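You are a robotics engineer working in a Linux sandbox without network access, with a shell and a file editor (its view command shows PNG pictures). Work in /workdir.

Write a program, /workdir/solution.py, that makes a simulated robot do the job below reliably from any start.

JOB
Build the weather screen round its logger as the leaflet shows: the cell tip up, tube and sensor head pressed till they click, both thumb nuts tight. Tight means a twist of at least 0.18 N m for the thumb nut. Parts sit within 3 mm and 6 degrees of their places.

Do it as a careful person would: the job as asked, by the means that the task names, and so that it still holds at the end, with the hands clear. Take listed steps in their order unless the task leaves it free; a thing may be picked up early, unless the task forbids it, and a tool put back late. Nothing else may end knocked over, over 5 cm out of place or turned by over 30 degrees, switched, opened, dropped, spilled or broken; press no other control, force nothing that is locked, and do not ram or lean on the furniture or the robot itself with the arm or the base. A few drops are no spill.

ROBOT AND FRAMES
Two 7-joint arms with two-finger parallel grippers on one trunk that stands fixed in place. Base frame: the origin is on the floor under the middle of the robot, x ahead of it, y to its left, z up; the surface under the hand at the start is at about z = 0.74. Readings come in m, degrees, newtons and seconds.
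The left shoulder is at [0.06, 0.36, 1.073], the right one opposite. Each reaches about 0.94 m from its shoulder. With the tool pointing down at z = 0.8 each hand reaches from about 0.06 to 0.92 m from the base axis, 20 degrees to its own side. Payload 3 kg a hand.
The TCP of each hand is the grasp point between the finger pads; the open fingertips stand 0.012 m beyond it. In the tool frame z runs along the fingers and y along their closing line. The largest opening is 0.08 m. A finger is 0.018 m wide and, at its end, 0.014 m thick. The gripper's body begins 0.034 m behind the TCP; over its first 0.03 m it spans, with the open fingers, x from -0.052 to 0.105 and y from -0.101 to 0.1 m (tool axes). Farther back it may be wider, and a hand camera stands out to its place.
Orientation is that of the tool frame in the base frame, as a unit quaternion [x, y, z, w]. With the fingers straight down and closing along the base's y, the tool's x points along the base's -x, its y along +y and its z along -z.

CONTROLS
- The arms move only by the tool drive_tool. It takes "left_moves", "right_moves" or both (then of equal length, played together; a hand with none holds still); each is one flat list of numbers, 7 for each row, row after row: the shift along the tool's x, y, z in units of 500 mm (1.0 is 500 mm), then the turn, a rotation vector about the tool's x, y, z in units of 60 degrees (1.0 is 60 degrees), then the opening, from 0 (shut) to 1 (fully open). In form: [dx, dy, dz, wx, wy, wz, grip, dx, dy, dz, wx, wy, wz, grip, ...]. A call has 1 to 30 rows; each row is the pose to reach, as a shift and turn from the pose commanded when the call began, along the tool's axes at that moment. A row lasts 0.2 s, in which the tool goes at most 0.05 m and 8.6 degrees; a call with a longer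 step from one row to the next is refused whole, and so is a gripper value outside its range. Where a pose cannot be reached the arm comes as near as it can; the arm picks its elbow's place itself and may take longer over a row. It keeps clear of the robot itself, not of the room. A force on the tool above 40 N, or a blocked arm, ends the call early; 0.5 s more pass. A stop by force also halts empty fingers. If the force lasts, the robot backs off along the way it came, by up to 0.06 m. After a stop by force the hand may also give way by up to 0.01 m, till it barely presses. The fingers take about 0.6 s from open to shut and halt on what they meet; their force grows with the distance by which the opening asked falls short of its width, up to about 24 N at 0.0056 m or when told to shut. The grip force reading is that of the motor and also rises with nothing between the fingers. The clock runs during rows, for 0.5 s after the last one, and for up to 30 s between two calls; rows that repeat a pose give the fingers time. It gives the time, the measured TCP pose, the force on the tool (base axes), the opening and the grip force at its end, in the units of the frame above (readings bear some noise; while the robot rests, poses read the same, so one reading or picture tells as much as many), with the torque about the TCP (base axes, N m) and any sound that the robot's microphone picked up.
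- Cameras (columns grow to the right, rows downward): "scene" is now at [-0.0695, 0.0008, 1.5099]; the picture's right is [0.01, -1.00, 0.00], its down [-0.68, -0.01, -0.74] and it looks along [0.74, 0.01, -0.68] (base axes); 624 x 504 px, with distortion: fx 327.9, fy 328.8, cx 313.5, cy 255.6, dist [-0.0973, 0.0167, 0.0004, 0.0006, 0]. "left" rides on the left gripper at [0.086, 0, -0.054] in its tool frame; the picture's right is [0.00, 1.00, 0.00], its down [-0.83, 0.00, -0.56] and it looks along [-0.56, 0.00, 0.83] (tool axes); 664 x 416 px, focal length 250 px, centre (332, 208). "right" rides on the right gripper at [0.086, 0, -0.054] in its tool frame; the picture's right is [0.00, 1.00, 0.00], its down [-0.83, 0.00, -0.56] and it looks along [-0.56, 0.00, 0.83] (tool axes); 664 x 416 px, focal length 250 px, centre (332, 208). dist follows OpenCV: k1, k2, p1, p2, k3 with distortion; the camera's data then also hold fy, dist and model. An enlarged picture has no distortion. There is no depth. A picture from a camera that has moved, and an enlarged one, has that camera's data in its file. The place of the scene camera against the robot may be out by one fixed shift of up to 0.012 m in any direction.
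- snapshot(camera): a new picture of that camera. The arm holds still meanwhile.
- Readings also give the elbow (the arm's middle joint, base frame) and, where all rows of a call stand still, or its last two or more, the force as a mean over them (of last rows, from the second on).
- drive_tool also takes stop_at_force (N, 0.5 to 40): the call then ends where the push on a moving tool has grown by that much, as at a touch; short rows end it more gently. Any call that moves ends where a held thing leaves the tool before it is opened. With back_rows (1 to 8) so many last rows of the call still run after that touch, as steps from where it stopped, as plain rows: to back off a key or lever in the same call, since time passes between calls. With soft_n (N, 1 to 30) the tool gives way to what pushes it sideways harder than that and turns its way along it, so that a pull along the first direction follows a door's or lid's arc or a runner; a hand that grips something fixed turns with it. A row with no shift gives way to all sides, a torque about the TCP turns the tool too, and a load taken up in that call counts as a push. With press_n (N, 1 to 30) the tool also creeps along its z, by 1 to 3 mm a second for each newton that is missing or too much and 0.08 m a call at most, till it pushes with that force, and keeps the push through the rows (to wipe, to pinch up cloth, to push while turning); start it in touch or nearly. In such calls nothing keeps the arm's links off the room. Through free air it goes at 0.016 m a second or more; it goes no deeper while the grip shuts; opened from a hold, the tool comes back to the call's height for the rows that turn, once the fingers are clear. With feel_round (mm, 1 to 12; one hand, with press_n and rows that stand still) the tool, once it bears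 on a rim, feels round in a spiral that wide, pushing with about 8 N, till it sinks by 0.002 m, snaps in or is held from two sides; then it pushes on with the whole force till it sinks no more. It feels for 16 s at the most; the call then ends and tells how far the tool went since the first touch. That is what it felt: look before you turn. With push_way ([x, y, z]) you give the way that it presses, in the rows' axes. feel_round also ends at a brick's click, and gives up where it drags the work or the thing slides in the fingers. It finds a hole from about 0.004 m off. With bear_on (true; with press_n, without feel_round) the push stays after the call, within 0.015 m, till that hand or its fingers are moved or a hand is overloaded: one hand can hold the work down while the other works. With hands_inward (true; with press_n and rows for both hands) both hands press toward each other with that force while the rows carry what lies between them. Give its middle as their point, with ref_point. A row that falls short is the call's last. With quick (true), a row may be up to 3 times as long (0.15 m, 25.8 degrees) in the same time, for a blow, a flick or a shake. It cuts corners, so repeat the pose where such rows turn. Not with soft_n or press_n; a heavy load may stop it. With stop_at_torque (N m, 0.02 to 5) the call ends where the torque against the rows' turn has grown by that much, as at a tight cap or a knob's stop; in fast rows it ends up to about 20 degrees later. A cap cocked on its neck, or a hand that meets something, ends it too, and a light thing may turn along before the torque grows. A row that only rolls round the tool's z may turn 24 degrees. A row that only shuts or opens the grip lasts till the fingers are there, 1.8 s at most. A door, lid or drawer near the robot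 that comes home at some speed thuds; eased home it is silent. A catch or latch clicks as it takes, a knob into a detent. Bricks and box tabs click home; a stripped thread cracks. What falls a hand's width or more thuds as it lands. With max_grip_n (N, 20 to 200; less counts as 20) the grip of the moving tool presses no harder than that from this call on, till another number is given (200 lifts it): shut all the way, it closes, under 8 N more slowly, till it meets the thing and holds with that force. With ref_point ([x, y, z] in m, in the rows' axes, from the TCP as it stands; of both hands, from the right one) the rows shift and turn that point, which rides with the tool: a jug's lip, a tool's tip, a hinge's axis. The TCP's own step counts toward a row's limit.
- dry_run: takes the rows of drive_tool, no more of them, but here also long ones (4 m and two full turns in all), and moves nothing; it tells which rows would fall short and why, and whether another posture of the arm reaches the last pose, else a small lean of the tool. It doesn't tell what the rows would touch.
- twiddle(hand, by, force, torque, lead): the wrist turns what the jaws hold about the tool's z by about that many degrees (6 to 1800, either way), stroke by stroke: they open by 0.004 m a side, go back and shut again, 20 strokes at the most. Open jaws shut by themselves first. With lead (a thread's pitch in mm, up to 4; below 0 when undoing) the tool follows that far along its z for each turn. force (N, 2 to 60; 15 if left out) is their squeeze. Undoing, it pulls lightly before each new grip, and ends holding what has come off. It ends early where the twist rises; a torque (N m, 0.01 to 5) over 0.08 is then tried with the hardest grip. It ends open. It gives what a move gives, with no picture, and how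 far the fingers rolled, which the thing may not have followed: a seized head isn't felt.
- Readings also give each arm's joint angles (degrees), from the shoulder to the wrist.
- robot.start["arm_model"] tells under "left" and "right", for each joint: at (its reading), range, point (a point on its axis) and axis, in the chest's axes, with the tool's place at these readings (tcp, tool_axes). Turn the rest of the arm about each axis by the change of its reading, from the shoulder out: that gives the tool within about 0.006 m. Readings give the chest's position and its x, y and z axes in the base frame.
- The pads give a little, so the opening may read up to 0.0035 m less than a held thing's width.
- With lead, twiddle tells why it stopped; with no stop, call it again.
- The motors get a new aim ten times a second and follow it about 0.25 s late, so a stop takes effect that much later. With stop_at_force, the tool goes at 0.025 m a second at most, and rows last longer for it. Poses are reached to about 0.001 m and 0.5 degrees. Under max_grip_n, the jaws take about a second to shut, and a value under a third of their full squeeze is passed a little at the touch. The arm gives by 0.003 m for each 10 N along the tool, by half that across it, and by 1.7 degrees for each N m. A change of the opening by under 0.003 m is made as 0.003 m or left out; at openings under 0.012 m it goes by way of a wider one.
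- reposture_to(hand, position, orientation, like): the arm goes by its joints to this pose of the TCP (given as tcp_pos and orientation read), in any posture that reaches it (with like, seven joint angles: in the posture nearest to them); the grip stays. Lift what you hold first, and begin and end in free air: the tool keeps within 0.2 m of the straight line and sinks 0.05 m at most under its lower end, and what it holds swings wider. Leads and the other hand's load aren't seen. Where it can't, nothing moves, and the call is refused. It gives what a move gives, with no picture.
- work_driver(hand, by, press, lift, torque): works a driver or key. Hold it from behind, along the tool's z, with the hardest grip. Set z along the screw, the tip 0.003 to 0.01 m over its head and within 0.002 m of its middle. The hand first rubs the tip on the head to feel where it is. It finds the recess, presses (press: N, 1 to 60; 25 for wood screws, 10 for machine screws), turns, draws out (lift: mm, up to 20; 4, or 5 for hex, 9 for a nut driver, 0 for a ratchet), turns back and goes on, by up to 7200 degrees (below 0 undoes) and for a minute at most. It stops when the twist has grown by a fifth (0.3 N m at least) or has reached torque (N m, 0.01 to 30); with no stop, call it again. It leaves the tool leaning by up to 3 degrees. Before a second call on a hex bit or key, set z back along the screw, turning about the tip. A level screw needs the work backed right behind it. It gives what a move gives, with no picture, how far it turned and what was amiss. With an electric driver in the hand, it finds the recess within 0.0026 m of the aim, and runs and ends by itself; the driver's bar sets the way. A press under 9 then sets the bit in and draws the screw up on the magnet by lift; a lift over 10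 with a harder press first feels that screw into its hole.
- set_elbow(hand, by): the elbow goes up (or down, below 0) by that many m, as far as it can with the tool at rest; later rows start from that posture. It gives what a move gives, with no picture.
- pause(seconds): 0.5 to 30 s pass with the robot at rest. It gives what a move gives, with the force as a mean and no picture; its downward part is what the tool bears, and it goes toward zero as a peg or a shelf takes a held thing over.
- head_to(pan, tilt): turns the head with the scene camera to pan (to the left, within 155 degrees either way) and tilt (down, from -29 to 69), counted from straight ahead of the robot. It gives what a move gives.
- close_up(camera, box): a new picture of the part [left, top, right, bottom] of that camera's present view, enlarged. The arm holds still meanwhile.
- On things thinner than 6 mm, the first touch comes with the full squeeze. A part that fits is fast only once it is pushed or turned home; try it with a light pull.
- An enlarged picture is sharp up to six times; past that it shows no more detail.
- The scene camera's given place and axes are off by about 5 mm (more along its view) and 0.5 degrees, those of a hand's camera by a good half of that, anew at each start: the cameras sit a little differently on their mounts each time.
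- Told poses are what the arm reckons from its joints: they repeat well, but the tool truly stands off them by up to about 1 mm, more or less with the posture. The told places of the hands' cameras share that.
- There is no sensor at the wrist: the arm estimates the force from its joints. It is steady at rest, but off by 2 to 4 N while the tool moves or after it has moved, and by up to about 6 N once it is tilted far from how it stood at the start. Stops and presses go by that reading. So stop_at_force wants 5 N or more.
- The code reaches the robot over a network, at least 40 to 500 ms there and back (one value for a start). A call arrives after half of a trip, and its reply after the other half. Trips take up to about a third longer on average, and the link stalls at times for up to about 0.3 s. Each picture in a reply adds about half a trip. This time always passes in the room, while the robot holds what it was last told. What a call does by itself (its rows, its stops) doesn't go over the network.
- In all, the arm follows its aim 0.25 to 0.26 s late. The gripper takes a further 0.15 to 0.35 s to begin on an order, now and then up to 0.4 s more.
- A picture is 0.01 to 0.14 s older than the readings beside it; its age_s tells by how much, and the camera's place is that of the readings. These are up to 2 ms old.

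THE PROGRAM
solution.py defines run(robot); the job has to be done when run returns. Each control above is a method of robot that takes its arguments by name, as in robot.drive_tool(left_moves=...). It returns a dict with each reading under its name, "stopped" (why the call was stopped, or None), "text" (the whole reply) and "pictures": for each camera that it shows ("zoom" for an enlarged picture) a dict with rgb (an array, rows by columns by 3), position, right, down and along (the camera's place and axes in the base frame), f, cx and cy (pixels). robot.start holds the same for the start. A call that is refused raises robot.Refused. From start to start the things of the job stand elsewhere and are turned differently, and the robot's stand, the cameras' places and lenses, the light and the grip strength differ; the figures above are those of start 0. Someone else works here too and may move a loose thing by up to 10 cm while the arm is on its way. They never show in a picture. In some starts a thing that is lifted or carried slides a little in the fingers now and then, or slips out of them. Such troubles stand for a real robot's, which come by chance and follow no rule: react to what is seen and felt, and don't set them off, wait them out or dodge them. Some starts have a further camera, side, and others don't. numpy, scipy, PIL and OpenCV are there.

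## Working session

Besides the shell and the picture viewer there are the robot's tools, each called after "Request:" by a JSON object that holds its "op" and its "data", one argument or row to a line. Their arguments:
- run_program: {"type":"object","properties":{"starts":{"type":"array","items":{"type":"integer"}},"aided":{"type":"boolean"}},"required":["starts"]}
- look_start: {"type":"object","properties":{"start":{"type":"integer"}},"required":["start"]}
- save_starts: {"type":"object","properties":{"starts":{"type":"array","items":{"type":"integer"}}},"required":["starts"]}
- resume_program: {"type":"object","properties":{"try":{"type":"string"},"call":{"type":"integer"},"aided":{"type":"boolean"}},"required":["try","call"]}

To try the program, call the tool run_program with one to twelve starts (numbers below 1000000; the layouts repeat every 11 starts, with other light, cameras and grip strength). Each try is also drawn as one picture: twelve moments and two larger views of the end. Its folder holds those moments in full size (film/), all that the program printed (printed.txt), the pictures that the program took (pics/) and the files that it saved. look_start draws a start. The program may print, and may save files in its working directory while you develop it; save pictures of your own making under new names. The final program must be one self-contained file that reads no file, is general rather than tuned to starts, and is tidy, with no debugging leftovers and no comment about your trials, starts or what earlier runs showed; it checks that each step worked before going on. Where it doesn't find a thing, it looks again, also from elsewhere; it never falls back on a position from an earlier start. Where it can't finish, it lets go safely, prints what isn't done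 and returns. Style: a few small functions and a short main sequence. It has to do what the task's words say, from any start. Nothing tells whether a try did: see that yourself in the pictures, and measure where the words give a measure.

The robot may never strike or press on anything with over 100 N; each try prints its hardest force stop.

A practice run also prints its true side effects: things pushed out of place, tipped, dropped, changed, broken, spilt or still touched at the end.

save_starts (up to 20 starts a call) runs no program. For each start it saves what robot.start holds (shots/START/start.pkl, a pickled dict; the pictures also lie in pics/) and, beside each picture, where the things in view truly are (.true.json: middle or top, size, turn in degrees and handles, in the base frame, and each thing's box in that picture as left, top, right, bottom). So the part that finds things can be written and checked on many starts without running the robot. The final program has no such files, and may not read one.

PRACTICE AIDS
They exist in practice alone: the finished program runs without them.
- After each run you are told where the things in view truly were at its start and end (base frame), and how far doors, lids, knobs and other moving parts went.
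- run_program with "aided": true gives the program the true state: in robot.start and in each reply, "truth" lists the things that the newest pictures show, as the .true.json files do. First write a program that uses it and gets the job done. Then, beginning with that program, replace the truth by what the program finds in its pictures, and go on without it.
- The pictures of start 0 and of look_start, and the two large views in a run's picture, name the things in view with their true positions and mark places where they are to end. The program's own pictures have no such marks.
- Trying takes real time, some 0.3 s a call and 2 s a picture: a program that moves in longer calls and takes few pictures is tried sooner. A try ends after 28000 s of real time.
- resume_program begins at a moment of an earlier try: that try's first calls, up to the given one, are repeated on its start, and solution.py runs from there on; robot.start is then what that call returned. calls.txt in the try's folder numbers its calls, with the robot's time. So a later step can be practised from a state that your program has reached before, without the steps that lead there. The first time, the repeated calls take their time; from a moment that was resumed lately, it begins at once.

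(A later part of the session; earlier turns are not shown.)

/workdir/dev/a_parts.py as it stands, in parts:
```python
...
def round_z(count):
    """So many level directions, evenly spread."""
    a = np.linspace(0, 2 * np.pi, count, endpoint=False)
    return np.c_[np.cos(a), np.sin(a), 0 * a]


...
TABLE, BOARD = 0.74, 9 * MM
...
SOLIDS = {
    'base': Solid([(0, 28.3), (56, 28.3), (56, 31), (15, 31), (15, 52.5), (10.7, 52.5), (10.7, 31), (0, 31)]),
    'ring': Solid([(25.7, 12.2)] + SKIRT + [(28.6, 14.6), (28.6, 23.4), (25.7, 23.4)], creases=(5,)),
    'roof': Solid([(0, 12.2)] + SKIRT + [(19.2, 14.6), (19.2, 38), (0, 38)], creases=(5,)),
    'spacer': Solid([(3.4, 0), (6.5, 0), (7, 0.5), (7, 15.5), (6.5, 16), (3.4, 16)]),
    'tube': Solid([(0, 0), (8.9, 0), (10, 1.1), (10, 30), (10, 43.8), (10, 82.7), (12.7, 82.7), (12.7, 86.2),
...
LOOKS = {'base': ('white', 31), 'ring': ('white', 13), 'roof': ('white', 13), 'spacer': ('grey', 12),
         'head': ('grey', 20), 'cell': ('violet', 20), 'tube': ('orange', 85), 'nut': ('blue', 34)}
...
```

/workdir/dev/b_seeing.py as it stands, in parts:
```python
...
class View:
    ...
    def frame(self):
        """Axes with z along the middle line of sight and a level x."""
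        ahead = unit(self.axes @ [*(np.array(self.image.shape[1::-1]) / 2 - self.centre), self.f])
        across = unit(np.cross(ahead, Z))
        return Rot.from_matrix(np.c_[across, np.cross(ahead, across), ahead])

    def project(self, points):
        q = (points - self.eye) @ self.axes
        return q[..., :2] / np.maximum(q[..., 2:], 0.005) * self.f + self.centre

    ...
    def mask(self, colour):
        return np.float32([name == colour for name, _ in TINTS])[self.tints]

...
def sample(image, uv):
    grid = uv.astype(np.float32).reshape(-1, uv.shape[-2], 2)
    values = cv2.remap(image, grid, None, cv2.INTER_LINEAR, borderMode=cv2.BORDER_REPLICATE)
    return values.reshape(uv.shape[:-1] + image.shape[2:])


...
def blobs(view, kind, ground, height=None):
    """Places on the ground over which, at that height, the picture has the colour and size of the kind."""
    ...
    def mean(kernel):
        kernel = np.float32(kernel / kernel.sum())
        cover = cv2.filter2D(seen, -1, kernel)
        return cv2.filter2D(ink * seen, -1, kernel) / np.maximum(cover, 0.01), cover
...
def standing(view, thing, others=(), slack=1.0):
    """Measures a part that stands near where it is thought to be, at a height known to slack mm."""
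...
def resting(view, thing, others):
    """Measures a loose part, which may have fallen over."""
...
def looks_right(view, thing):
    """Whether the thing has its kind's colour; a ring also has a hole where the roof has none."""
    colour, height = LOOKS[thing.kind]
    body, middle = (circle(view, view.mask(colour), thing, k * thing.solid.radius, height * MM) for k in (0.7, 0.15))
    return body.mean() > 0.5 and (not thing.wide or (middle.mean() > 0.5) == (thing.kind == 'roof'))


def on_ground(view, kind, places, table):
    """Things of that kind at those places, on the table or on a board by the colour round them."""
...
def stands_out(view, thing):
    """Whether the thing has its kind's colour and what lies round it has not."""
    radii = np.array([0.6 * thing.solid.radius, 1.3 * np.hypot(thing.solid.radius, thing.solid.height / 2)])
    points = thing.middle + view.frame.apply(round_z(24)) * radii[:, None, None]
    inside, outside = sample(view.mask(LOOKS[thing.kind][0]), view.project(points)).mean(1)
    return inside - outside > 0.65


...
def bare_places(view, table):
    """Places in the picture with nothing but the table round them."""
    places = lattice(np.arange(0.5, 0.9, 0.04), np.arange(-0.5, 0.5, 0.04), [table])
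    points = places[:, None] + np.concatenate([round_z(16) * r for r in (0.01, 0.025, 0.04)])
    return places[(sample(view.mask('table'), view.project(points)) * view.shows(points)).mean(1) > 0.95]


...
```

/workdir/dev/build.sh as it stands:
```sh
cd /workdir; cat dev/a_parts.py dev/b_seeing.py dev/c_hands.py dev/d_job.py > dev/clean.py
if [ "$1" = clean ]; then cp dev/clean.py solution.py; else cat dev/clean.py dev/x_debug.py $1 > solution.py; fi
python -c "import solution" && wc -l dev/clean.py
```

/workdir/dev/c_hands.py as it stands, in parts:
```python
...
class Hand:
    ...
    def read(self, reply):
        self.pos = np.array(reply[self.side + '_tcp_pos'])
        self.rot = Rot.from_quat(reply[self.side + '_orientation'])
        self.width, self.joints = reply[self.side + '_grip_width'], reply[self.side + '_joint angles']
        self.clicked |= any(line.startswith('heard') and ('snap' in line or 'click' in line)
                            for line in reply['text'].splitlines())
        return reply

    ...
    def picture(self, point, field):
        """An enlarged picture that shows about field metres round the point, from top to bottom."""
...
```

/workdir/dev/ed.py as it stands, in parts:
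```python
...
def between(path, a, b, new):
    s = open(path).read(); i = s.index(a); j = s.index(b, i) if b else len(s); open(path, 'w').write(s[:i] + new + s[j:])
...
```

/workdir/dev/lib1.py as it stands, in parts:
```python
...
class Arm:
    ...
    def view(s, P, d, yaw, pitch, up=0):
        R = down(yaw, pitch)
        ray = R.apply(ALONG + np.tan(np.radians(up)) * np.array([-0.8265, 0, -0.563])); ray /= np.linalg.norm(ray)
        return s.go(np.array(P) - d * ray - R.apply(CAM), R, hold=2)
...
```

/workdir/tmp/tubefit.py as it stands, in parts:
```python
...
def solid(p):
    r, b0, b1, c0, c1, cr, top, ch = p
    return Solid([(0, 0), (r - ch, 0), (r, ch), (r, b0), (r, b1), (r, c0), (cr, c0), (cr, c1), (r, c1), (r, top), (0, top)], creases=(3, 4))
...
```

```bash
cd /workdir && cat dev/d_job.py
```

```text
# ---------------------------------------------------------------- the job

# Spots of the table that a hand looks at, y toward its own side, in the order in which it tries them.
SPOTS = [(0.66, 0.3), (0.87, 0.3), (0.76, 0.0), (0.6, 0.05), (0.9, 0.1), (0.58, 0.45), (0.86, 0.5)]
# Views of the base for calibration: distance, yaw toward the other side, pitch.
ROUND_THE_BASE = [(0.38, 46, 22), (0.23, 70, 5), (0.23, 60, 35), (0.23, -20, 35), (0.25, -20, 5)]


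class Job:
    """The two hands and what is known of the table."""

    def __init__(self, robot):
        self.robot, self.hands = robot, [Hand(robot, 'right'), Hand(robot, 'left')]
        self.base = Thing('base', [0.76, 0, TABLE])
        self.loose = []  # the parts that have been seen and are not yet on the base
        self.boards = np.zeros((0, 3))  # points on their tops
        self.missed = set()  # the kinds of which a part may have fallen over
        self.snags = []  # in the present step: what the fingers met, and what turned out to be no part

    @property
    def table(self):
        return self.base.pos[2]

    def other(self, hand):
        return self.hands[hand is self.hands[0]]

    def look(self, hand, point, field):
        hands = [(h.pos, h.rot, hand_boxes(h.width)) for h in self.hands]
        return View(hand.picture(point, field), hand.mount, hands, hand.white)

    def travel(self, hand, pos, rot, opening=FULL_OPENING):
        hanging = max(25, GRIPS[hand.held.kind].height if hand.held else 0) * MM
        hand.travel(pos, rot, self.table + self.base.top + hanging + 20 * MM, opening)

    def park(self, hand):
        self.travel(hand, np.array([0.55, 0.35 * hand.sign, self.table + 0.28]), pointing(0, 0))

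    def watch(self, hand, beside=0):
        """Brings the hand to where it sees the top of the rods, across the other hand's heading."""
        yaw = -hand.sign * np.clip(46 - hand.sign * beside, 46, 80)
        self.travel(hand, *hand.viewpoint(self.base.world(ROD_TOP * Z), 0.4, yaw, 22, 9))
        if hand.wound:
            hand.unwind()

    def view_of(self, hand, spot):
        point = np.array([spot[0], spot[1] * hand.sign, self.table])
        yaw = heading(point - hand.shoulder)
        self.travel(hand, *hand.viewpoint(point, 0.37, yaw, -10 if span(point, hand.shoulder) < 0.83 else 0))
        return self.look(hand, point, 0.3)

    def find_base(self):
        for spot, hand in itertools.product(sorted(SPOTS, key=lambda s: span(s, self.base.pos)), self.hands):
            self.park(self.other(hand))
            view = self.view_of(hand, spot)
            fits = [standing(view, self.base.at(place, LEVEL), slack=5) for place in blobs(view, 'base', self.table)]
            base, quality = best(fits)
            if quality > 0.45:
                self.base = base
                return
        raise Setback('the base was not found')

    def calibrate(self, hand):
        self.park(self.other(hand))
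        middle, views = self.base.world(0.07 * Z), []
        for distance, yaw, pitch in ROUND_THE_BASE:
            self.travel(hand, *hand.viewpoint(middle, distance, -hand.sign * yaw, pitch))
            views.append(self.look(hand, middle, 0.19))
        hand.mount, self.base, quality = calibrate(views, self.base)
        if quality < 0.5:
            raise Setback(f'the {hand.side} camera could not be calibrated')
        white = np.median([circle(view, view.log, self.base, 30 * MM, DISC_TOP) for view in views], (0, 1))
        hand.white = hand.white + white - white[1]

    def survey(self, hand, spot):
        """Looks at a spot of the table and brings what is known of it up to date."""
        view = self.view_of(hand, spot)
        self.loose = [t for t in self.loose if not view.shows(t.middle + t.solid.radius * round_z(4)).all()]
        self.boards = np.concatenate([self.boards[~view.shows(self.boards)], boards_in(view, self.table)])
        found = [fit for kind in GRIPS for fit in parts_in(view, kind, self.table, [self.base])]
        found += [fit for kind in sorted(self.missed - WIDE) for fit in fallen_in(view, kind, self.table, [self.base])]
        for thing, _ in sorted(found, key=lambda fit: -fit[1]):
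            if all(span(thing.middle, t.middle) > 0.7 * (thing.solid.radius + t.solid.radius) for t in self.loose + [self.base]):
                self.loose.append(thing)

    # ------------------------------------------------------------ taking a part

    def obstacles(self, things, near):
        """Points on the things, the boards and the snags round a place, and under what overhangs."""
        points = np.concatenate([thing.surface for thing in things] + [self.boards] + self.snags)
        points = np.concatenate([points, points - 35 * MM * Z])
        points = points[(points[:, 2] > self.table) & (np.hypot(*(points - near).T[:2]) < 0.35)]
        return np.concatenate([points, [near - Z]])

    def strain(self, hand, rot, pos, opening, points, ample=8 * MM):
        """How awkward that pose is for the hand; infinite where it cannot be had."""
        reach, askew = min(hand.spare_reach(pos + up * Z, rot) for up in (0, 0.06)), heading(-rot.apply(X))
        room = hand.clearance(pos, rot, opening, points, self.table) if reach > 2 * MM and abs(askew) < 95 else 0
        if room < 2 * MM:
            return np.inf
        return 3 * max(0, 1 - reach / 0.02) ** 2 + 5 * max(0, 1 - room / ample) ** 2 + (askew / 50) ** 2

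    def grasp(self, hand, rot, part, points):
        """The cost, the TCP's place and the opening to take the part, if need be with the edges of the pads."""
        pos, opening = part.grasp(rot)
        for shift in 0, 5, -5:
            shifted = pos + shift * MM * np.cross(rot.apply(Y), Z)
            cost = self.strain(hand, rot, shifted, opening, points, 14 * MM)
            if cost < np.inf:
                return cost + abs(shift), shifted, opening
        return np.inf, pos, opening

    def ways_on(self, hand, part, step, points):
        """Ways to take a standing part and put it on, as (cost, orientation at the part, at the base)."""
        grip, yaws = GRIPS[part.kind], np.arange(-88, 89, 8)
        pos, opening = self.seat(step, step.leave + grip.height).pos, (grip.width + grip.leave) * MM
        stack = self.base.surface[self.base.surface[:, 2] > pos[2] - 0.06]
        for pitch in range(10, 41, 5):
            here = [pointing(yaw, pitch) for yaw in yaws]
            there = [pointing(half_turn(yaw + self.base.yaw - part.yaw), pitch) for yaw in yaws] if part.wide else here
            first = [self.grasp(hand, rot, part, points)[0] for rot in here]
            second = [self.strain(hand, rot, pos, opening, stack, 6 * MM) for rot in there]
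            for i in range(len(yaws)):
                j = i if part.wide else np.argmin(second)
                yield first[i] + second[j] + ((pitch - 15) / 20) ** 2, here[i], there[j]

    def ways_up(self, hand, part, points):
        """Ways to take a fallen part, best those from which the hand can pitch it farthest toward upright.
        A short one that is hemmed in may be taken askew or by its ends."""
        asides = (0, 12, -12, 24, -24, 90, 78, 102) if part.solid.height < 0.04 else (0,)
        for aside, (back, last), pitch in itertools.product(asides, [(0, 25), (180, -42)], range(-42, 23, 8)):
            rot = pointing(heading(part.axis) + aside + back, pitch)
            gain = np.sin(abs(last - pitch) * DEG) * (aside < 45) - abs(np.sin(2 * aside * DEG)) / 2
            yield self.grasp(hand, rot, part, points)[0] - 30 * gain, rot, None

    def plan(self, part, step):
        """The hand for this part and how it is turned at the part and at the base, or None."""
        if any(span(part.middle, snag[0]) < 8 * MM for snag in self.snags):
            return None
        points = self.obstacles([t for t in self.loose + [self.base] if t is not part], part.pos)
        for hand in sorted(self.hands, key=lambda h: span(h.shoulder, part.pos)):
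            ways = self.ways_on(hand, part, step, points) if part.upright else self.ways_up(hand, part, points)
            cost, here, there = min(ways, key=lambda way: way[0])
            if cost < np.inf:
                return hand, here, there

    def choose(self, step):
        """A part for this step that can be taken, a fallen one first; looks round if none is known."""
        for spot, hand in [(None, None)] + list(itertools.product(SPOTS, self.hands)):
            if spot:
                self.missed.add(step.kind)
                self.watch(self.other(hand))
                self.survey(hand, spot)
            for part in sorted(self.loose, key=lambda t: (t.upright, span(t.pos, self.base.pos))):
                plan = part.kind == step.kind and self.plan(part, step)
                if plan:
                    return part, *plan
        self.snags.clear()
        raise Setback(f'no {step.kind} was found within reach')

    def field(self, thing):
        return max(thing.solid.height + 45 * MM, 2.2 * thing.solid.radius)

    def approach(self, step):
        """Brings a hand to just over a part, and looks again till that stays where it was seen."""
        for _ in range(8):
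            part, hand, here, there = self.choose(step)
            self.watch(self.other(hand), heading(-there.apply(X)) if part.upright else 0)
            if hand.wound:
                self.watch(hand)
            pos, opening = part.grasp(here)
            self.travel(hand, np.r_[pos[:2], part.extent(Z)[1] + 24 * MM], here, opening)
            self.loose.remove(part)
            others = self.loose + [self.base]
            seen, quality = resting(self.look(hand, part.middle, self.field(part)), part, others)
            cost, pos, _ = self.grasp(hand, here, seen, self.obstacles(others, pos))
            turned = abs(half_turn(seen.yaw - part.yaw)) > 4 if part.wide else seen.axis @ part.axis < 0.98
            if quality < 0.5:
                self.snags.append([part.middle])
                self.survey(hand, part.pos[:2] * [1, hand.sign])
            elif turned or span(seen.pivot, part.pivot) > 7 * MM or cost == np.inf:
                self.loose.append(seen)
            else:
                return hand, seen, pos, there
        raise Setback(f'the {step.kind} did not stay where it was seen')

    def take(self, hand, part, pos):
        """Grips the part with the TCP at that place, and lifts it."""
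        hand.move(np.r_[pos[:2], hand.pos[2] - 4 * MM], within=1.1 * MM)
        way, opening = hand.pos[2] - pos[2], hand.opening
        if hand.lower(way if part.upright else way + 4 * MM, 3 * MM) < way - 3 * MM:
            self.snags.append([hand.pos + hand.rot.apply([0, side * (opening / 2 + 7 * MM), 14 * MM]) for side in (1, -1)])
            raise Setback(f'the fingers met something on the way down to the {part.kind}')
        hand.grip(0)
        widths = np.array([GRIPS[part.kind].width * MM] + [part.solid.height - MM] * (not part.upright))
        if abs(hand.width - widths).min() > 3 * MM:
            hand.grip(opening)
            raise Setback(f'the fingers did not close on the {part.kind}')
        hand.part, self.source = part, (hand.pos, hand.rot)
        hand.drive(hand.pos + 0.03 * Z, step=8 * MM, rest=0)

    def set_down(self, hand, pos, rot):
        self.travel(hand, pos + 15 * MM * Z, rot)
        hand.lower(22 * MM, 1.5 * MM)
        self.let_go(hand)

    def stand_up(self, hand):
        """Turns the held part as near to upright as the hand can, and lets it settle on the bare table."""
        places, ways = bare_places(self.view_of(hand, (0.64, 0.15)), self.table), []
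        for place in sorted(places, key=lambda place: span(place, hand.shoulder))[:30:3]:
            points = self.obstacles(self.loose + [self.base], place)
            for rot in itertools.starmap(pointing, itertools.product(range(-90, 91, 30), range(-70, 56, 5))):
                part = hand.held.at(rot.apply(hand.held.pos), rot * hand.held.rot)
                pos = place + max(-part.extent(Z)[0], FINGERTIPS) * Z
                cost = self.strain(hand, rot, pos, hand.width + 10 * MM, points) - 40 * span(pos, self.base.pos)
                ways.append((cost - 100 * part.axis[2] + 6 * abs(part.axis[1]), pos, rot))
        cost, pos, rot = min(ways, key=lambda way: way[0], default=(np.inf, None, None))
        if cost == np.inf:
            raise Setback('there is no room on the table')
        self.set_down(hand, pos, rot)
        self.missed.add(part.kind)
        self.survey(hand, pos[:2] * [1, hand.sign])

    def fetch(self, step):
        """Takes a part for this step, after standing it up if need be; gives the hand and its way at the base."""
        for _ in range(6):
            hand, part, pos, there = self.approach(step)
            self.take(hand, part, pos)
            if part.upright:
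                return hand, there
            self.stand_up(hand)
        raise Setback(f'the {step.kind} would not stand')

    # ------------------------------------------------------------ putting it on

    def seat(self, step, height):
        return Thing(step.kind, self.base.world(np.array([step.x, 0, height]) * MM), self.base.rot)

    def holding_at(self, hand, goal, rot):
        """The pose of the tool, near that orientation, in which the held part is at the goal."""
        part = rot * hand.held.rot
        rot = Rot.from_rotvec(np.cross(part.apply(Z), goal.axis)) * rot
        if goal.wide:
            rot = turn(Z, half_turn(goal.yaw - heading((rot * hand.held.rot).apply(X)))) * rot
        return goal.pos - rot.apply(hand.held.pos), rot

    def anchor(self, views, places, part):
        """Corrects the views by the base, and finely by its posts at these places; two also give its turn."""
        posts = self.base.posts(*places)
        if max([align(view, self.base, [part]) for view in views]) < 0.35:
            raise Setback('the base is not where it was')
        for view in views:
            align(view, posts, [self.base, part])
        if len(places) > 1:
            self.base.rot = refine(views, posts, [1, 1, 0.2, 0, 0, 1], [self.base, part])[0].rot

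    def sight(self, hand, step):
        """Measures the part in the fingers, and then with both cameras where it is against what it goes onto."""
        part = hand.part
        views = [self.look(h, part.world(0.2 * part.solid.height * Z), self.field(part)) for h in (hand, self.other(hand))]
        part, quality = in_fingers(views[0], part, hand.rot, [self.base])
        if quality < 0.5:
            raise Setback(f'the {part.kind} does not sit right in the fingers')
        offset = part.pos - views[0].eye
        self.anchor(views, RODS if part.wide else [step.x], part)
        hand.part = triangulate(views, part.at(views[0].eye + offset, part.rot), [self.base])

    def line_up(self, hand, step, rot):
        """Brings the held part to just over the place where it goes on."""
        height = ROD_TOP / MM + 12
        self.travel(hand, *self.holding_at(hand, self.seat(step, height), rot))
        for _ in range(5):
            self.sight(hand, step)
            pos, rot = self.holding_at(hand, self.seat(step, height), hand.rot)
            if np.linalg.norm(pos - hand.pos) < 2.5 * MM and (rot * hand.rot.inv()).magnitude() < 3 * DEG:
                return hand.move(*self.holding_at(hand, self.seat(step, step.mouth + 4), rot), within=1.1 * MM)
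            hand.move(pos, rot, within=1.2 * MM)
        raise Setback(f'the {step.kind} could not be lined up')

    def short_of(self, hand, height):
        return hand.part.pos[2] - self.table - height * MM

    def sink(self, hand, height, pace, within, feel):
        """Lowers the held part to that height, in mm; where it meets something, it may feel round for the way."""
        if self.short_of(hand, height) > 0:
            hand.lower(self.short_of(hand, height), pace * MM, force=11)
        if feel and self.short_of(hand, height) > within * MM:
            hand.press(10, feel_round=3)
        return self.short_of(hand, height) < within * MM

    def insert(self, hand, step, rot):
        """Puts the held part onto its rod or into its socket; after a miss it lifts it and looks again."""
        for attempt in range(4):
            self.line_up(hand, step, rot)
            if self.sink(hand, step.mouth - 5, 1.5, 1.5, attempt) and self.sink(hand, step.leave, 3, 6, attempt):
                return
            hand.move(hand.pos + (15 * MM - self.short_of(hand, step.mouth)) * Z)
        raise Setback(f'the {step.kind} did not go on')

    def let_go(self, hand):
        grip, above = GRIPS[hand.held.kind], hand.pos + 0.04 * Z
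        hand.grip(max(hand.width, grip.width * MM) + grip.leave * MM)
        hand.move(above, within=5 * MM)

    def height_of(self, step):
        """How high over its home the part of this step is seen; infinite where it is not seen."""
        part = self.seat(step, step.home)
        for hand in sorted(self.hands, key=lambda h: -span(h.pos, part.pos)):
            view = self.look(hand, part.world(part.solid.height / 2 * Z), self.field(part))
            align(view, self.base, [part])
            seen, quality = refine([view], part, [0.5, 0.5, 4, 1, 1, 1], [self.base])
            if quality > 0.4:
                return seen.pos[2] - part.pos[2]
        return np.inf

    def is_home(self, step):
        return abs(self.height_of(step)) < 2 * MM

    def push_home(self, hand, step):
        """Presses on the part's top with shut fingers."""
        hand.grip(0)
        hand.move(self.seat(step, step.home).world((SOLIDS[step.kind].height + 25 * MM) * Z), within=1.1 * MM)
        hand.lower(15 * MM, 1.5 * MM)
        hand.press(30)
        hand.move(hand.pos + 0.04 * Z)

    def fit(self, step):
        hand, rot = self.fetch(step)
        hand.clicked = step.kind not in CLICKING
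        self.insert(hand, step, rot)
        if not hand.clicked:
            hand.press(28)
        self.let_go(hand)
        if not hand.clicked:
            self.push_home(hand, step)
        if not hand.clicked:
            raise Setback(f'the {step.kind} did not click')

    def locate(self):
        """Measures the base anew with both cameras, in case it has been pushed or moved."""
        for hand in self.hands:
            self.watch(hand)
        base = self.base
        for field, limit, step in (0.2, 16, 1), (0.4, 120, 4), (0.2, 6, 1):
            views = [self.look(hand, base.world(0.08 * Z), field) for hand in self.hands]
            base = search(views, base, steps_over(x=(limit, step), y=(limit, step)), step)
            base, _ = refine(views, base, [3, 3, 0, 0, 0, 0])
            if step == 1 and min([align(view, base) for view in views]) > 0.35:
                rods = search(views, base.posts(*RODS), steps_over(rz=(30, 1)), 1, [base])
                self.base = base.at(base.pos, refine(views, rods, [1, 1, 0.2, 0, 0, 2], [base])[0].rot)
                return
        raise Setback('the base is not where it was')

    def tighten(self, step):
        nut = self.seat(step, (step.home + step.mouth) / 2)
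        self.base.pieces = [(solid, at) for solid, at in self.base.pieces if solid is not nut.solid or at[0] * step.x < 0]
        hand = min(self.hands, key=lambda h: span(h.shoulder, nut.pos))
        self.watch(self.other(hand))
        rot = pointing(heading(nut.pos - hand.shoulder), 0)
        self.travel(hand, nut.world(63 * MM * Z), rot, 40 * MM)
        nut = search([self.look(hand, nut.pivot, self.field(nut))], nut, steps_over(z=(4, 1)), 1, [self.base])
        for _ in range(9):
            nut, _ = refine([self.look(hand, nut.pivot, self.field(nut))], nut, [3, 3, 2, 0, 0, 0], [self.base])
            hand.move(nut.world(38 * MM * Z), rot, within=1.1 * MM)
            reply = hand.read(self.robot.twiddle(hand=hand.side, by=480, lead=1.0, torque=0.26, force=15))
            hand.opening, hand.aim = hand.width, hand.pos
            if 'torque' in (reply['stopped'] or ''):
                hand.move(hand.pos + 0.04 * Z)
                self.locate()
                return
            nut.pos[2] -= 1.3 * MM
        raise Setback('the nut did not get tight')

    # ------------------------------------------------------------ when a step goes wrong

    def stand_clear(self):
        """Takes both hands away from the work, the farther one first; what one holds is put back."""
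        for hand in sorted(self.hands, key=lambda h: -span(h.pos, self.base.pos)):
            with contextlib.suppress(Setback, self.robot.Refused):
                if hand.held:
                    self.set_down(hand, *self.source)
            with contextlib.suppress(Setback, self.robot.Refused):
                self.park(hand)

    def recover(self):
        self.stand_clear()
        self.locate()
        for hand in self.hands:
            for spot in SPOTS[:2]:
                self.survey(hand, spot)
            self.watch(hand)

    def persist(self, action, step):
        """Does a step and sees that its part is home; after a setback, looks round and tries again."""
        self.snags.clear()
        for attempt in range(5):
            try:
                if attempt:
                    self.missed.add(step.kind)
                    self.recover()
                if not attempt or step in TIGHT_NUTS or not self.is_home(step):
                    action(step)
                    if not self.is_home(step):
                        raise Setback(f'the {step.kind} is not home')
                return self.base.pieces.append((SOLIDS[step.kind], np.array([step.x, 0, step.home]) * MM))
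            except (Setback, self.robot.Refused) as setback:
                last = setback
        raise last

    def get_ready(self):
        for attempt in range(3):
            try:
                self.find_base()
                for hand in self.hands:
                    self.calibrate(hand)
                    for spot in SPOTS[:2]:
                        self.survey(hand, spot)
                return
            except (Setback, self.robot.Refused) as setback:
                last = setback
        raise last


def run(robot):
    job = Job(robot)
    to_do = [(job.fit, step) for step in LEAFLET] + [(job.tighten, step) for step in TIGHT_NUTS]
    try:
        job.get_ready()
        while to_do:
            job.persist(*to_do[0])
            del to_do[0]
        print('The weather screen is built.')
    except (Setback, robot.Refused) as setback:
        print(f'Stopped, since {setback}. Not done:', ', '.join(f'{action.__name__} {step.kind}' for action, step in to_do))
    job.stand_clear()
```

```bash
cd /workdir && cat dev/x_debug.py dev/r4.py dev/ed.py dev/ev.py dev/mock.py; cat tmp/pl.py
```

```text
# ======== dev-only logging
import pickle as _pk, time as _tm, traceback as _tb, sys as _sys, os as _os
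_LOG = []; _VIEWS = []; _FITS = []; _T = [0.0]
np.set_printoptions(precision=1, suppress=True, linewidth=200)
def _say(*a):
    _LOG.append(f'{_T[0]:6.1f} ' + ' '.join(str(x) for x in a))
def _desc(t):
    return f'{t.kind} {t.pos * 1000} tilt {t.axis[:2] / DEG} yaw {t.yaw:.1f}'
def _wrap(owner, name, after=None, before=None):
    f = owner[name] if isinstance(owner, dict) else getattr(owner, name)
    def g(*a, **k):
        if before: before(*a, **k)
        r = f(*a, **k)
        if after: after(r, *a, **k)
        return r
    g.__name__ = name
    owner.__setitem__(name, g) if isinstance(owner, dict) else setattr(owner, name, g)
_N = [0]
def _read(r, hand, reply):
    _T[0] = reply['t']
    extra = [l[:150] for l in reply['text'].split('\n') if l.startswith(('heard', 'stopped', 'fingers rolled', 'felt'))]
    if reply['stopped'] or extra: _say('   #%d' % _N[0], hand.side, hand.pos * 1000, 'w %.1f' % (hand.width * 1000), 'F', reply[hand.side + '_ft_force'], extra or reply['stopped'][:150])
_wrap(Hand, 'read', _read)
def _look(v, job, hand, point, field):
    v.no = len(_VIEWS); pic = dict(v.picture); pic['rgb'] = cv2.imencode('.jpg', pic['rgb'], [cv2.IMWRITE_JPEG_QUALITY, 96, cv2.IMWRITE_JPEG_SAMPLING_FACTOR, cv2.IMWRITE_JPEG_SAMPLING_FACTOR_444])[1]
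    _VIEWS.append(dict(side=hand.side, picture=pic, mount=hand.mount.copy(), hands=v.hands, white=hand.white, call=_N[0]))
_wrap(Job, 'look', _look)
def _pack(t):
    names = {id(s): n for n, s in SOLIDS.items()}
    return (t.kind, t.pos.copy(), t.rot.as_quat(), [(names.get(id(s), 'rod'), at) for s, at in t.pieces])
def _refine(r, views, thing, slack, others=(), axes=None):
    f = _sys._getframe(2); names = []
    while f: names.append(f.f_code.co_name); f = f.f_back
    if 'parts_in' in names or 'fallen_in' in names or 'toppled' in names or 'calibrate' in names: return
    why = [n for n in names if n not in ('g', 'run', '<listcomp>')][0]
    _FITS.append(dict(why=why, views=[(v.no, v.eye.copy(), v.axes.copy()) for v in views], thing=_pack(r[0]), start=_pack(thing), others=[_pack(o) for o in others], q=r[1]))
    _say(f'  fit{len(_FITS) - 1} v{[v.no for v in views]} {why} q={r[1]:.2f}', _desc(r[0]))
_wrap(globals(), 'refine', _refine)
def _toppled(r, view, thing, others):
    if r[1] < 0.55: return
    _FITS.append(dict(why='toppled', views=[(view.no, view.eye.copy(), view.axes.copy())], thing=_pack(r[0]), start=_pack(thing), others=[_pack(o) for o in others], q=r[1]))
    _say(f'  fit{len(_FITS) - 1} v[{view.no}] lying q={r[1]:.2f}', _desc(r[0]), r[0].axis)
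_wrap(globals(), 'toppled', _toppled)
_wrap(Job, 'set_down', before=lambda job, hand, pos, rot: _say('  set_down', pos * 1000, _yp(rot), 'axis', (rot * hand.held.rot).apply(Z) * 100))
_wrap(Job, 'calibrate', lambda r, job, hand: _say('calibrated', hand.side, hand.mount * 1000, _desc(job.base), hand.white * 100))
_wrap(Job, 'survey', lambda r, job, hand, spot, *a: _say('survey', f'v{len(_VIEWS) - 1}', hand.side, spot, ' '.join(f'{t.kind}{"" if t.upright else "_"}({t.pos[0]*1000:.0f},{t.pos[1]*1000:.0f},{t.pos[2]*1000:.0f})' for t in job.loose)))
def _yp(rot): return '(%.0f,%.0f)' % (heading(-rot.apply(X)), np.arcsin(-rot.apply(X)[2]) / DEG)
_wrap(Job, 'plan', lambda r, job, part, step: _say(' plan', _desc(part), r and (r[0].side, _yp(r[1]), r[2] is not None and _yp(r[2]))) if r or len(_LOG) < 3000 else 0)
def _state(job, step):
    _say('STEP', (LEAFLET + TIGHT_NUTS).index(step), step, 'call', _N[0], 'q3', [round(h.joints[2]) for h in job.hands])
    _STATES[_N[0]] = dict(step=(LEAFLET + TIGHT_NUTS).index(step), base=_pack(job.base), loose=[_pack(t) for t in job.loose], hands=[(h.mount, h.white, h.eye, h.gaze, h.opening) for h in job.hands])
_STATES = {}
_wrap(Job, 'fit', before=_state)
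_wrap(Job, 'tighten', before=_state)
_B = [None]
_wrap(Job, 'sight', lambda r, job, hand, step: _say('  sight: shift', (hand.part.pos - _B[0].pos) * 1000, 'in base', job.base.local(hand.part.pos) * 1000, 'dyaw %.1f' % half_turn(hand.part.yaw - job.base.yaw), 'w %.1f' % (hand.width * 1000)), lambda job, hand, step: _B.__setitem__(0, hand.part))
_wrap(Hand, 'lower', lambda r, hand, by, *a, **k: _say(f'  lower {by * 1000:.1f} -> {r * 1000:.1f}'))
_wrap(Hand, 'press', lambda r, hand, force, **k: _say('  press', force, k, (hand.pos - _B[0]) * 1000), lambda hand, *a, **k: _B.__setitem__(0, hand.pos))
_wrap(Job, 'height_of', lambda r, *a: _say('  height', round(r * 1000, 1)))
_wrap(Hand, 'unwind', lambda r, hand: _say('  unwound', hand.side, np.array(hand.joints)), lambda hand: _say('  wound', hand.side, np.array(hand.joints)))
_M = []
def _drive(r, hand, pos=None, rot=None, **k):
    if pos is not None and 'stop_at_force' not in k and 'press_n' not in k:
        _M.append((_N[0], (hand.pos - pos) * 1000, 0 * Z if rot is None else (hand.rot * rot.inv()).as_rotvec() / DEG))
_wrap(Hand, 'drive', _drive)
_wrap(Hand, 'move', lambda r, hand, *a, **k: len(_M) > 2 and _say('  slowmove', hand.side, hand.pos * 1000, [f'#{n} {p} {w}' for n, p, w in _M]), lambda *a, **k: _M.clear())
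Setback.__init__ = lambda self, *a: _say('SETBACK', *a, 'call', _N[0])
class _Counting:
    def __init__(self, robot): self._r = robot
    def __getattr__(self, name):
        f = getattr(self._r, name)
        if name in ('start', 'Refused'): return f
        def g(**k):
            _N[0] += 1
            return f(**k)
        return g
_run = run
def run(robot):
    t0 = _tm.process_time()
    try:
        _run(_Counting(robot))
    except Exception:
        _say(_tb.format_exc()); print(_tb.format_exc()[-500:])
    finally:
        open('log.txt', 'w').write('\n'.join(_LOG))
        _pk.dump(dict(views=_VIEWS, fits=_FITS, states=_STATES), open('log.pkl', 'wb'))
        print('cpu %.0f' % (_tm.process_time() - t0), [l[7:] for l in _LOG if 'SETBACK' in l][:12])
def _run(robot):
    job = Job(robot); job.get_ready()
    rng = np.random.default_rng(int(abs(job.base.pos[0]) * 1e7))
    plan = job.plan; only = [False]
    job.plan = lambda part, step: None if only[0] and part.upright and any(span(part.pos, p) < 0.006 for p in home) else plan(part, step)
    k = 0
    for step in [None, None, LEAFLET[18]]:
        fit = step is None; step = step or LEAFLET[k]
        try:
            only[0] = False
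            keep = job.loose; job.loose = [t for t in keep if t.upright]
            hand, rot = job.fetch(step)
            home = [t.pos for t in job.loose if t.upright]
            goal = job.seat(step, 166).pos; f = rng.uniform(-0.4, 0.6)
            pos = hand.pos + (goal - hand.pos) * [max(f, 0), max(f, 0), min(1, 1 + 2 * f)]
            hand.move(hand.pos + (pos - hand.pos) * Z); hand.move(pos); hand.grip(0.04); robot.pause(seconds=3)
            _say('DROP', step.kind, hand.pos * 1000); only[0] = True
            job.missed.add(step.kind); job.snags.clear()
            for attempt in range(3):
                try:
                    job.recover()
                    if fit: job.fit(step); job.base.pieces.append((SOLIDS[step.kind], np.array([step.x, 0, step.home]) * MM)); k += 1
                    else: job.fetch(step)
                    print('ok', step.kind, attempt); break
                except Setback as e:
                    if any('within reach' in l for l in _LOG[-2:]): print('lost', step.kind); break
            else: print('failed', step.kind)
        except Setback: print('prep failed')
    job.stand_clear()
def sub(path, old, new, count=1):
    s = open(path).read(); assert old in s, (path, old[:60]); open(path, 'w').write(s.replace(old, new, count))
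def between(path, a, b, new):
    s = open(path).read(); i = s.index(a); j = s.index(b, i) if b else len(s); open(path, 'w').write(s[:i] + new + s[j:])
A, B, C, D, XD = (f'/workdir/dev/{n}.py' for n in ('a_parts', 'b_seeing', 'c_hands', 'd_job', 'x_debug'))
import sys, re, glob
d = glob.glob(f'/workdir/runs/{sys.argv[1]}*')[0]; t0, t1 = float(sys.argv[2]), float(sys.argv[3]); last = None
for l in open(d + '/log.txt').read().split('\n'):
    try: t = float(l[:6])
    except ValueError: print(l); continue
    if not t0 <= t <= t1 or re.search(r' (align|locate|in_fingers|height_of|anchor|lying) q', l): continue
    if ' survey ' in l:
        l = l[:l.index('survey') + 11] + ' ' + ' '.join(re.findall(r'\w+_\(.*?\)|(?:spacer|nut|cell|head|tube)\(\d+,-?\d+,7(?:3\d|4[0-4])\)', l))
        if l[18:] == last: continue
        last = l[18:]
    elif l.endswith('None'): continue
    l = re.sub(r'; the commanded pose.*|\(the readings are.*', '', l)
    print(re.sub(r' +', ' ', l)[:200])
exec(open('/workdir/dev/load.py').read())
def yp(rot): return '(%.0f,%.0f)' % (heading(-rot.apply(X)), np.arcsin(-rot.apply(X)[2]) / DEG)
def mock(run, call):
    L = load(run); st = L['states'][call]
    job = Job.__new__(Job); job.base = unpack(st['base']); job.loose = [unpack(t) for t in st['loose']]; job.snags = []; job.hands = []; job.missed = set()
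    for side in ('right', 'left'):
        h = Hand.__new__(Hand); h.side = side; h.sign = 1 if side == 'left' else -1; h.shoulder = np.array([0.06, 0.36 * h.sign, 1.073]); job.hands.append(h)
    job.boards = np.zeros((0, 3))
    import re
    for no in re.findall(r'survey v(\d+)', open(glob.glob(f'/workdir/runs/{run}*')[0] + '/log.txt').read())[:4]:
        v = view_no(run, int(no)); job.boards = np.concatenate([job.boards[~v.shows(job.boards)], boards_in(v, job.table)])
    return job, st['step']
exec(open('/workdir/dev/mock.py').read())
import re
run = sys.argv[1]; text = open(glob.glob(f'/workdir/runs/{run}*')[0] + '/log.txt').read(); out = []; t0 = time.time()
for call in load(run)['states']:
    job, k = mock(run, call)
    if k > 19: continue
    step = LEAFLET[k]; parts = sorted([t for t in job.loose if t.kind == step.kind and t.upright], key=lambda t: span(t.pos, job.base.pos))
    if not parts: continue
    old = re.search(r'call %d q3.*\n.*yaw \S+ (.*)' % call, text); old = old and ''.join(re.findall(r'\([-\d]+,[-\d]+\)', old.group(1))).replace('-0,', '0,')
    p = job.plan(parts[0], step); new = p and (yp(p[1]) + yp(p[2])).replace('-0,', '0,')
    if p:
        c, pos, op = job.grasp(p[0], p[1], parts[0], job.obstacles([t for t in job.loose + [job.base] if t is not parts[0]], parts[0].pos))
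        if span(pos, parts[0].grasp(p[1])[0]) > 0.001: new += 'SHIFT'
    if new != old: out.append(f'{k}{step.kind[:2]} {old}>{new}')
print(run, '%.0fs' % (time.time() - t0), len(job.boards), *out, sep=' | ')
im = np.zeros((400, 800, 3), np.uint8)
for p in job.boards: cv2.circle(im, (int(400 - p[1] * 500), int(600 - p[0] * 500)), 0, (0, 200, 255))
for t in job.loose + [job.base]: cv2.circle(im, (int(400 - t.pos[1] * 500), int(600 - t.pos[0] * 500)), int(t.solid.radius * 500), (255, 255, 255))
cv2.imwrite(f'/workdir/tmp/b_{run}.png', im)
```

```bash
cd /workdir && python - <<'E'
exec(open('dev/ed.py').read())
between(B, 'def parts_in(', 'def bare_places(', '''def stands_out(view, thing):
    """How much more of the thing has its kind's colour than of what lies round it."""
    radii = np.array([0.6 * thing.solid.radius, 1.3 * np.hypot(thing.solid.radius, thing.solid.height / 2)])
    points = thing.middle + view.frame.apply(round_z(24)) * radii[:, None, None]
    inside, outside = sample(view.mask(LOOKS[thing.kind][0]), view.project(points)).mean(1)
    return inside - outside


def parts_in(view, kind, table, others):
    """The parts of that kind that stand in the picture. Shadows and gaps are grey too, so more is asked of grey parts."""
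    places = blobs(view, kind, table + BOARD / 2)[:30]
    fits = [standing(view, thing, others) for thing in on_ground(view, kind, places, table)]
    return [(thing, quality) for thing, quality in fits
            if quality > (0.45 if kind == 'tube' else 0.6) and looks_right(view, thing)
            and (LOOKS[kind][0] != 'grey' or stands_out(view, thing) > 0.45)]


def fallen_in(view, kind, table, others):
    """The parts of that kind that have fallen over in the picture."""
    places = blobs(view, kind, table + BOARD / 2, SOLIDS[kind].radius)[:12]
    fits = [resting(view, thing, others) for thing in on_ground(view, kind, places, table)]
    return [(thing, quality) for thing, quality in fits if not thing.upright
            and (LOOKS[kind][0] != 'grey' or quality > 0.75 and stands_out(view, thing) > 0.65)]


''')
E
sh dev/build.sh; for r in 034_start56 034_start60 034_start63; do timeout 500 python tmp/pl.py $r & done; wait; sh dev/build.sh dev/r4.py
```

```text
1190 dev/clean.py
034_start56 | 25s | 2423 | 0sp (-8,15)(0,15)>(0,20)(0,20) | 1sp (-8,15)(0,15)>(0,15)(0,15) | 3sp (-8,15)(0,15)>(0,20)(0,20) | 4sp (-8,15)(0,15)>(0,15)(0,15) | 6sp (-8,15)(0,15)>(0,20)(0,20) | 7sp (-8,15)(0,15)>(0,15)(0,15) | 9sp (-8,15)(0,15)>(0,20)(0,20) | 10sp (-8,15)(0,15)>(0,15)(0,15) | 12tu (0,15)(0,15)>(0,10)(0,10) | 16sp (0,15)(40,15)>(0,10)(40,10) | 17ro (-16,15)(-31,15)>(-16,10)(-31,10)
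034_start63 | 26s | 2364 | 0sp (0,15)(0,15)>(0,10)(0,10) | 3sp (0,15)(0,15)>(0,10)(0,10) | 6sp (0,15)(0,15)>(0,10)(0,10) | 8ri (-32,10)(-30,10)>(32,10)(34,10) | 9sp (0,15)(0,15)>(0,10)(0,10) | 10sp (0,15)(0,15)>(0,10)(0,10) | 15sp (0,15)(-16,15)>(0,10)(-48,10) | 16sp (0,15)(16,15)>(0,10)(48,10)
034_start60 | 27s | 2498 | 2ri (-16,10)(-29,10)>(-24,15)(-37,15) | 15sp (0,15)(-16,15)>(0,15)(-48,15) | 16sp (0,15)(16,15)>(0,10)(48,10)
1190 dev/clean.py
```

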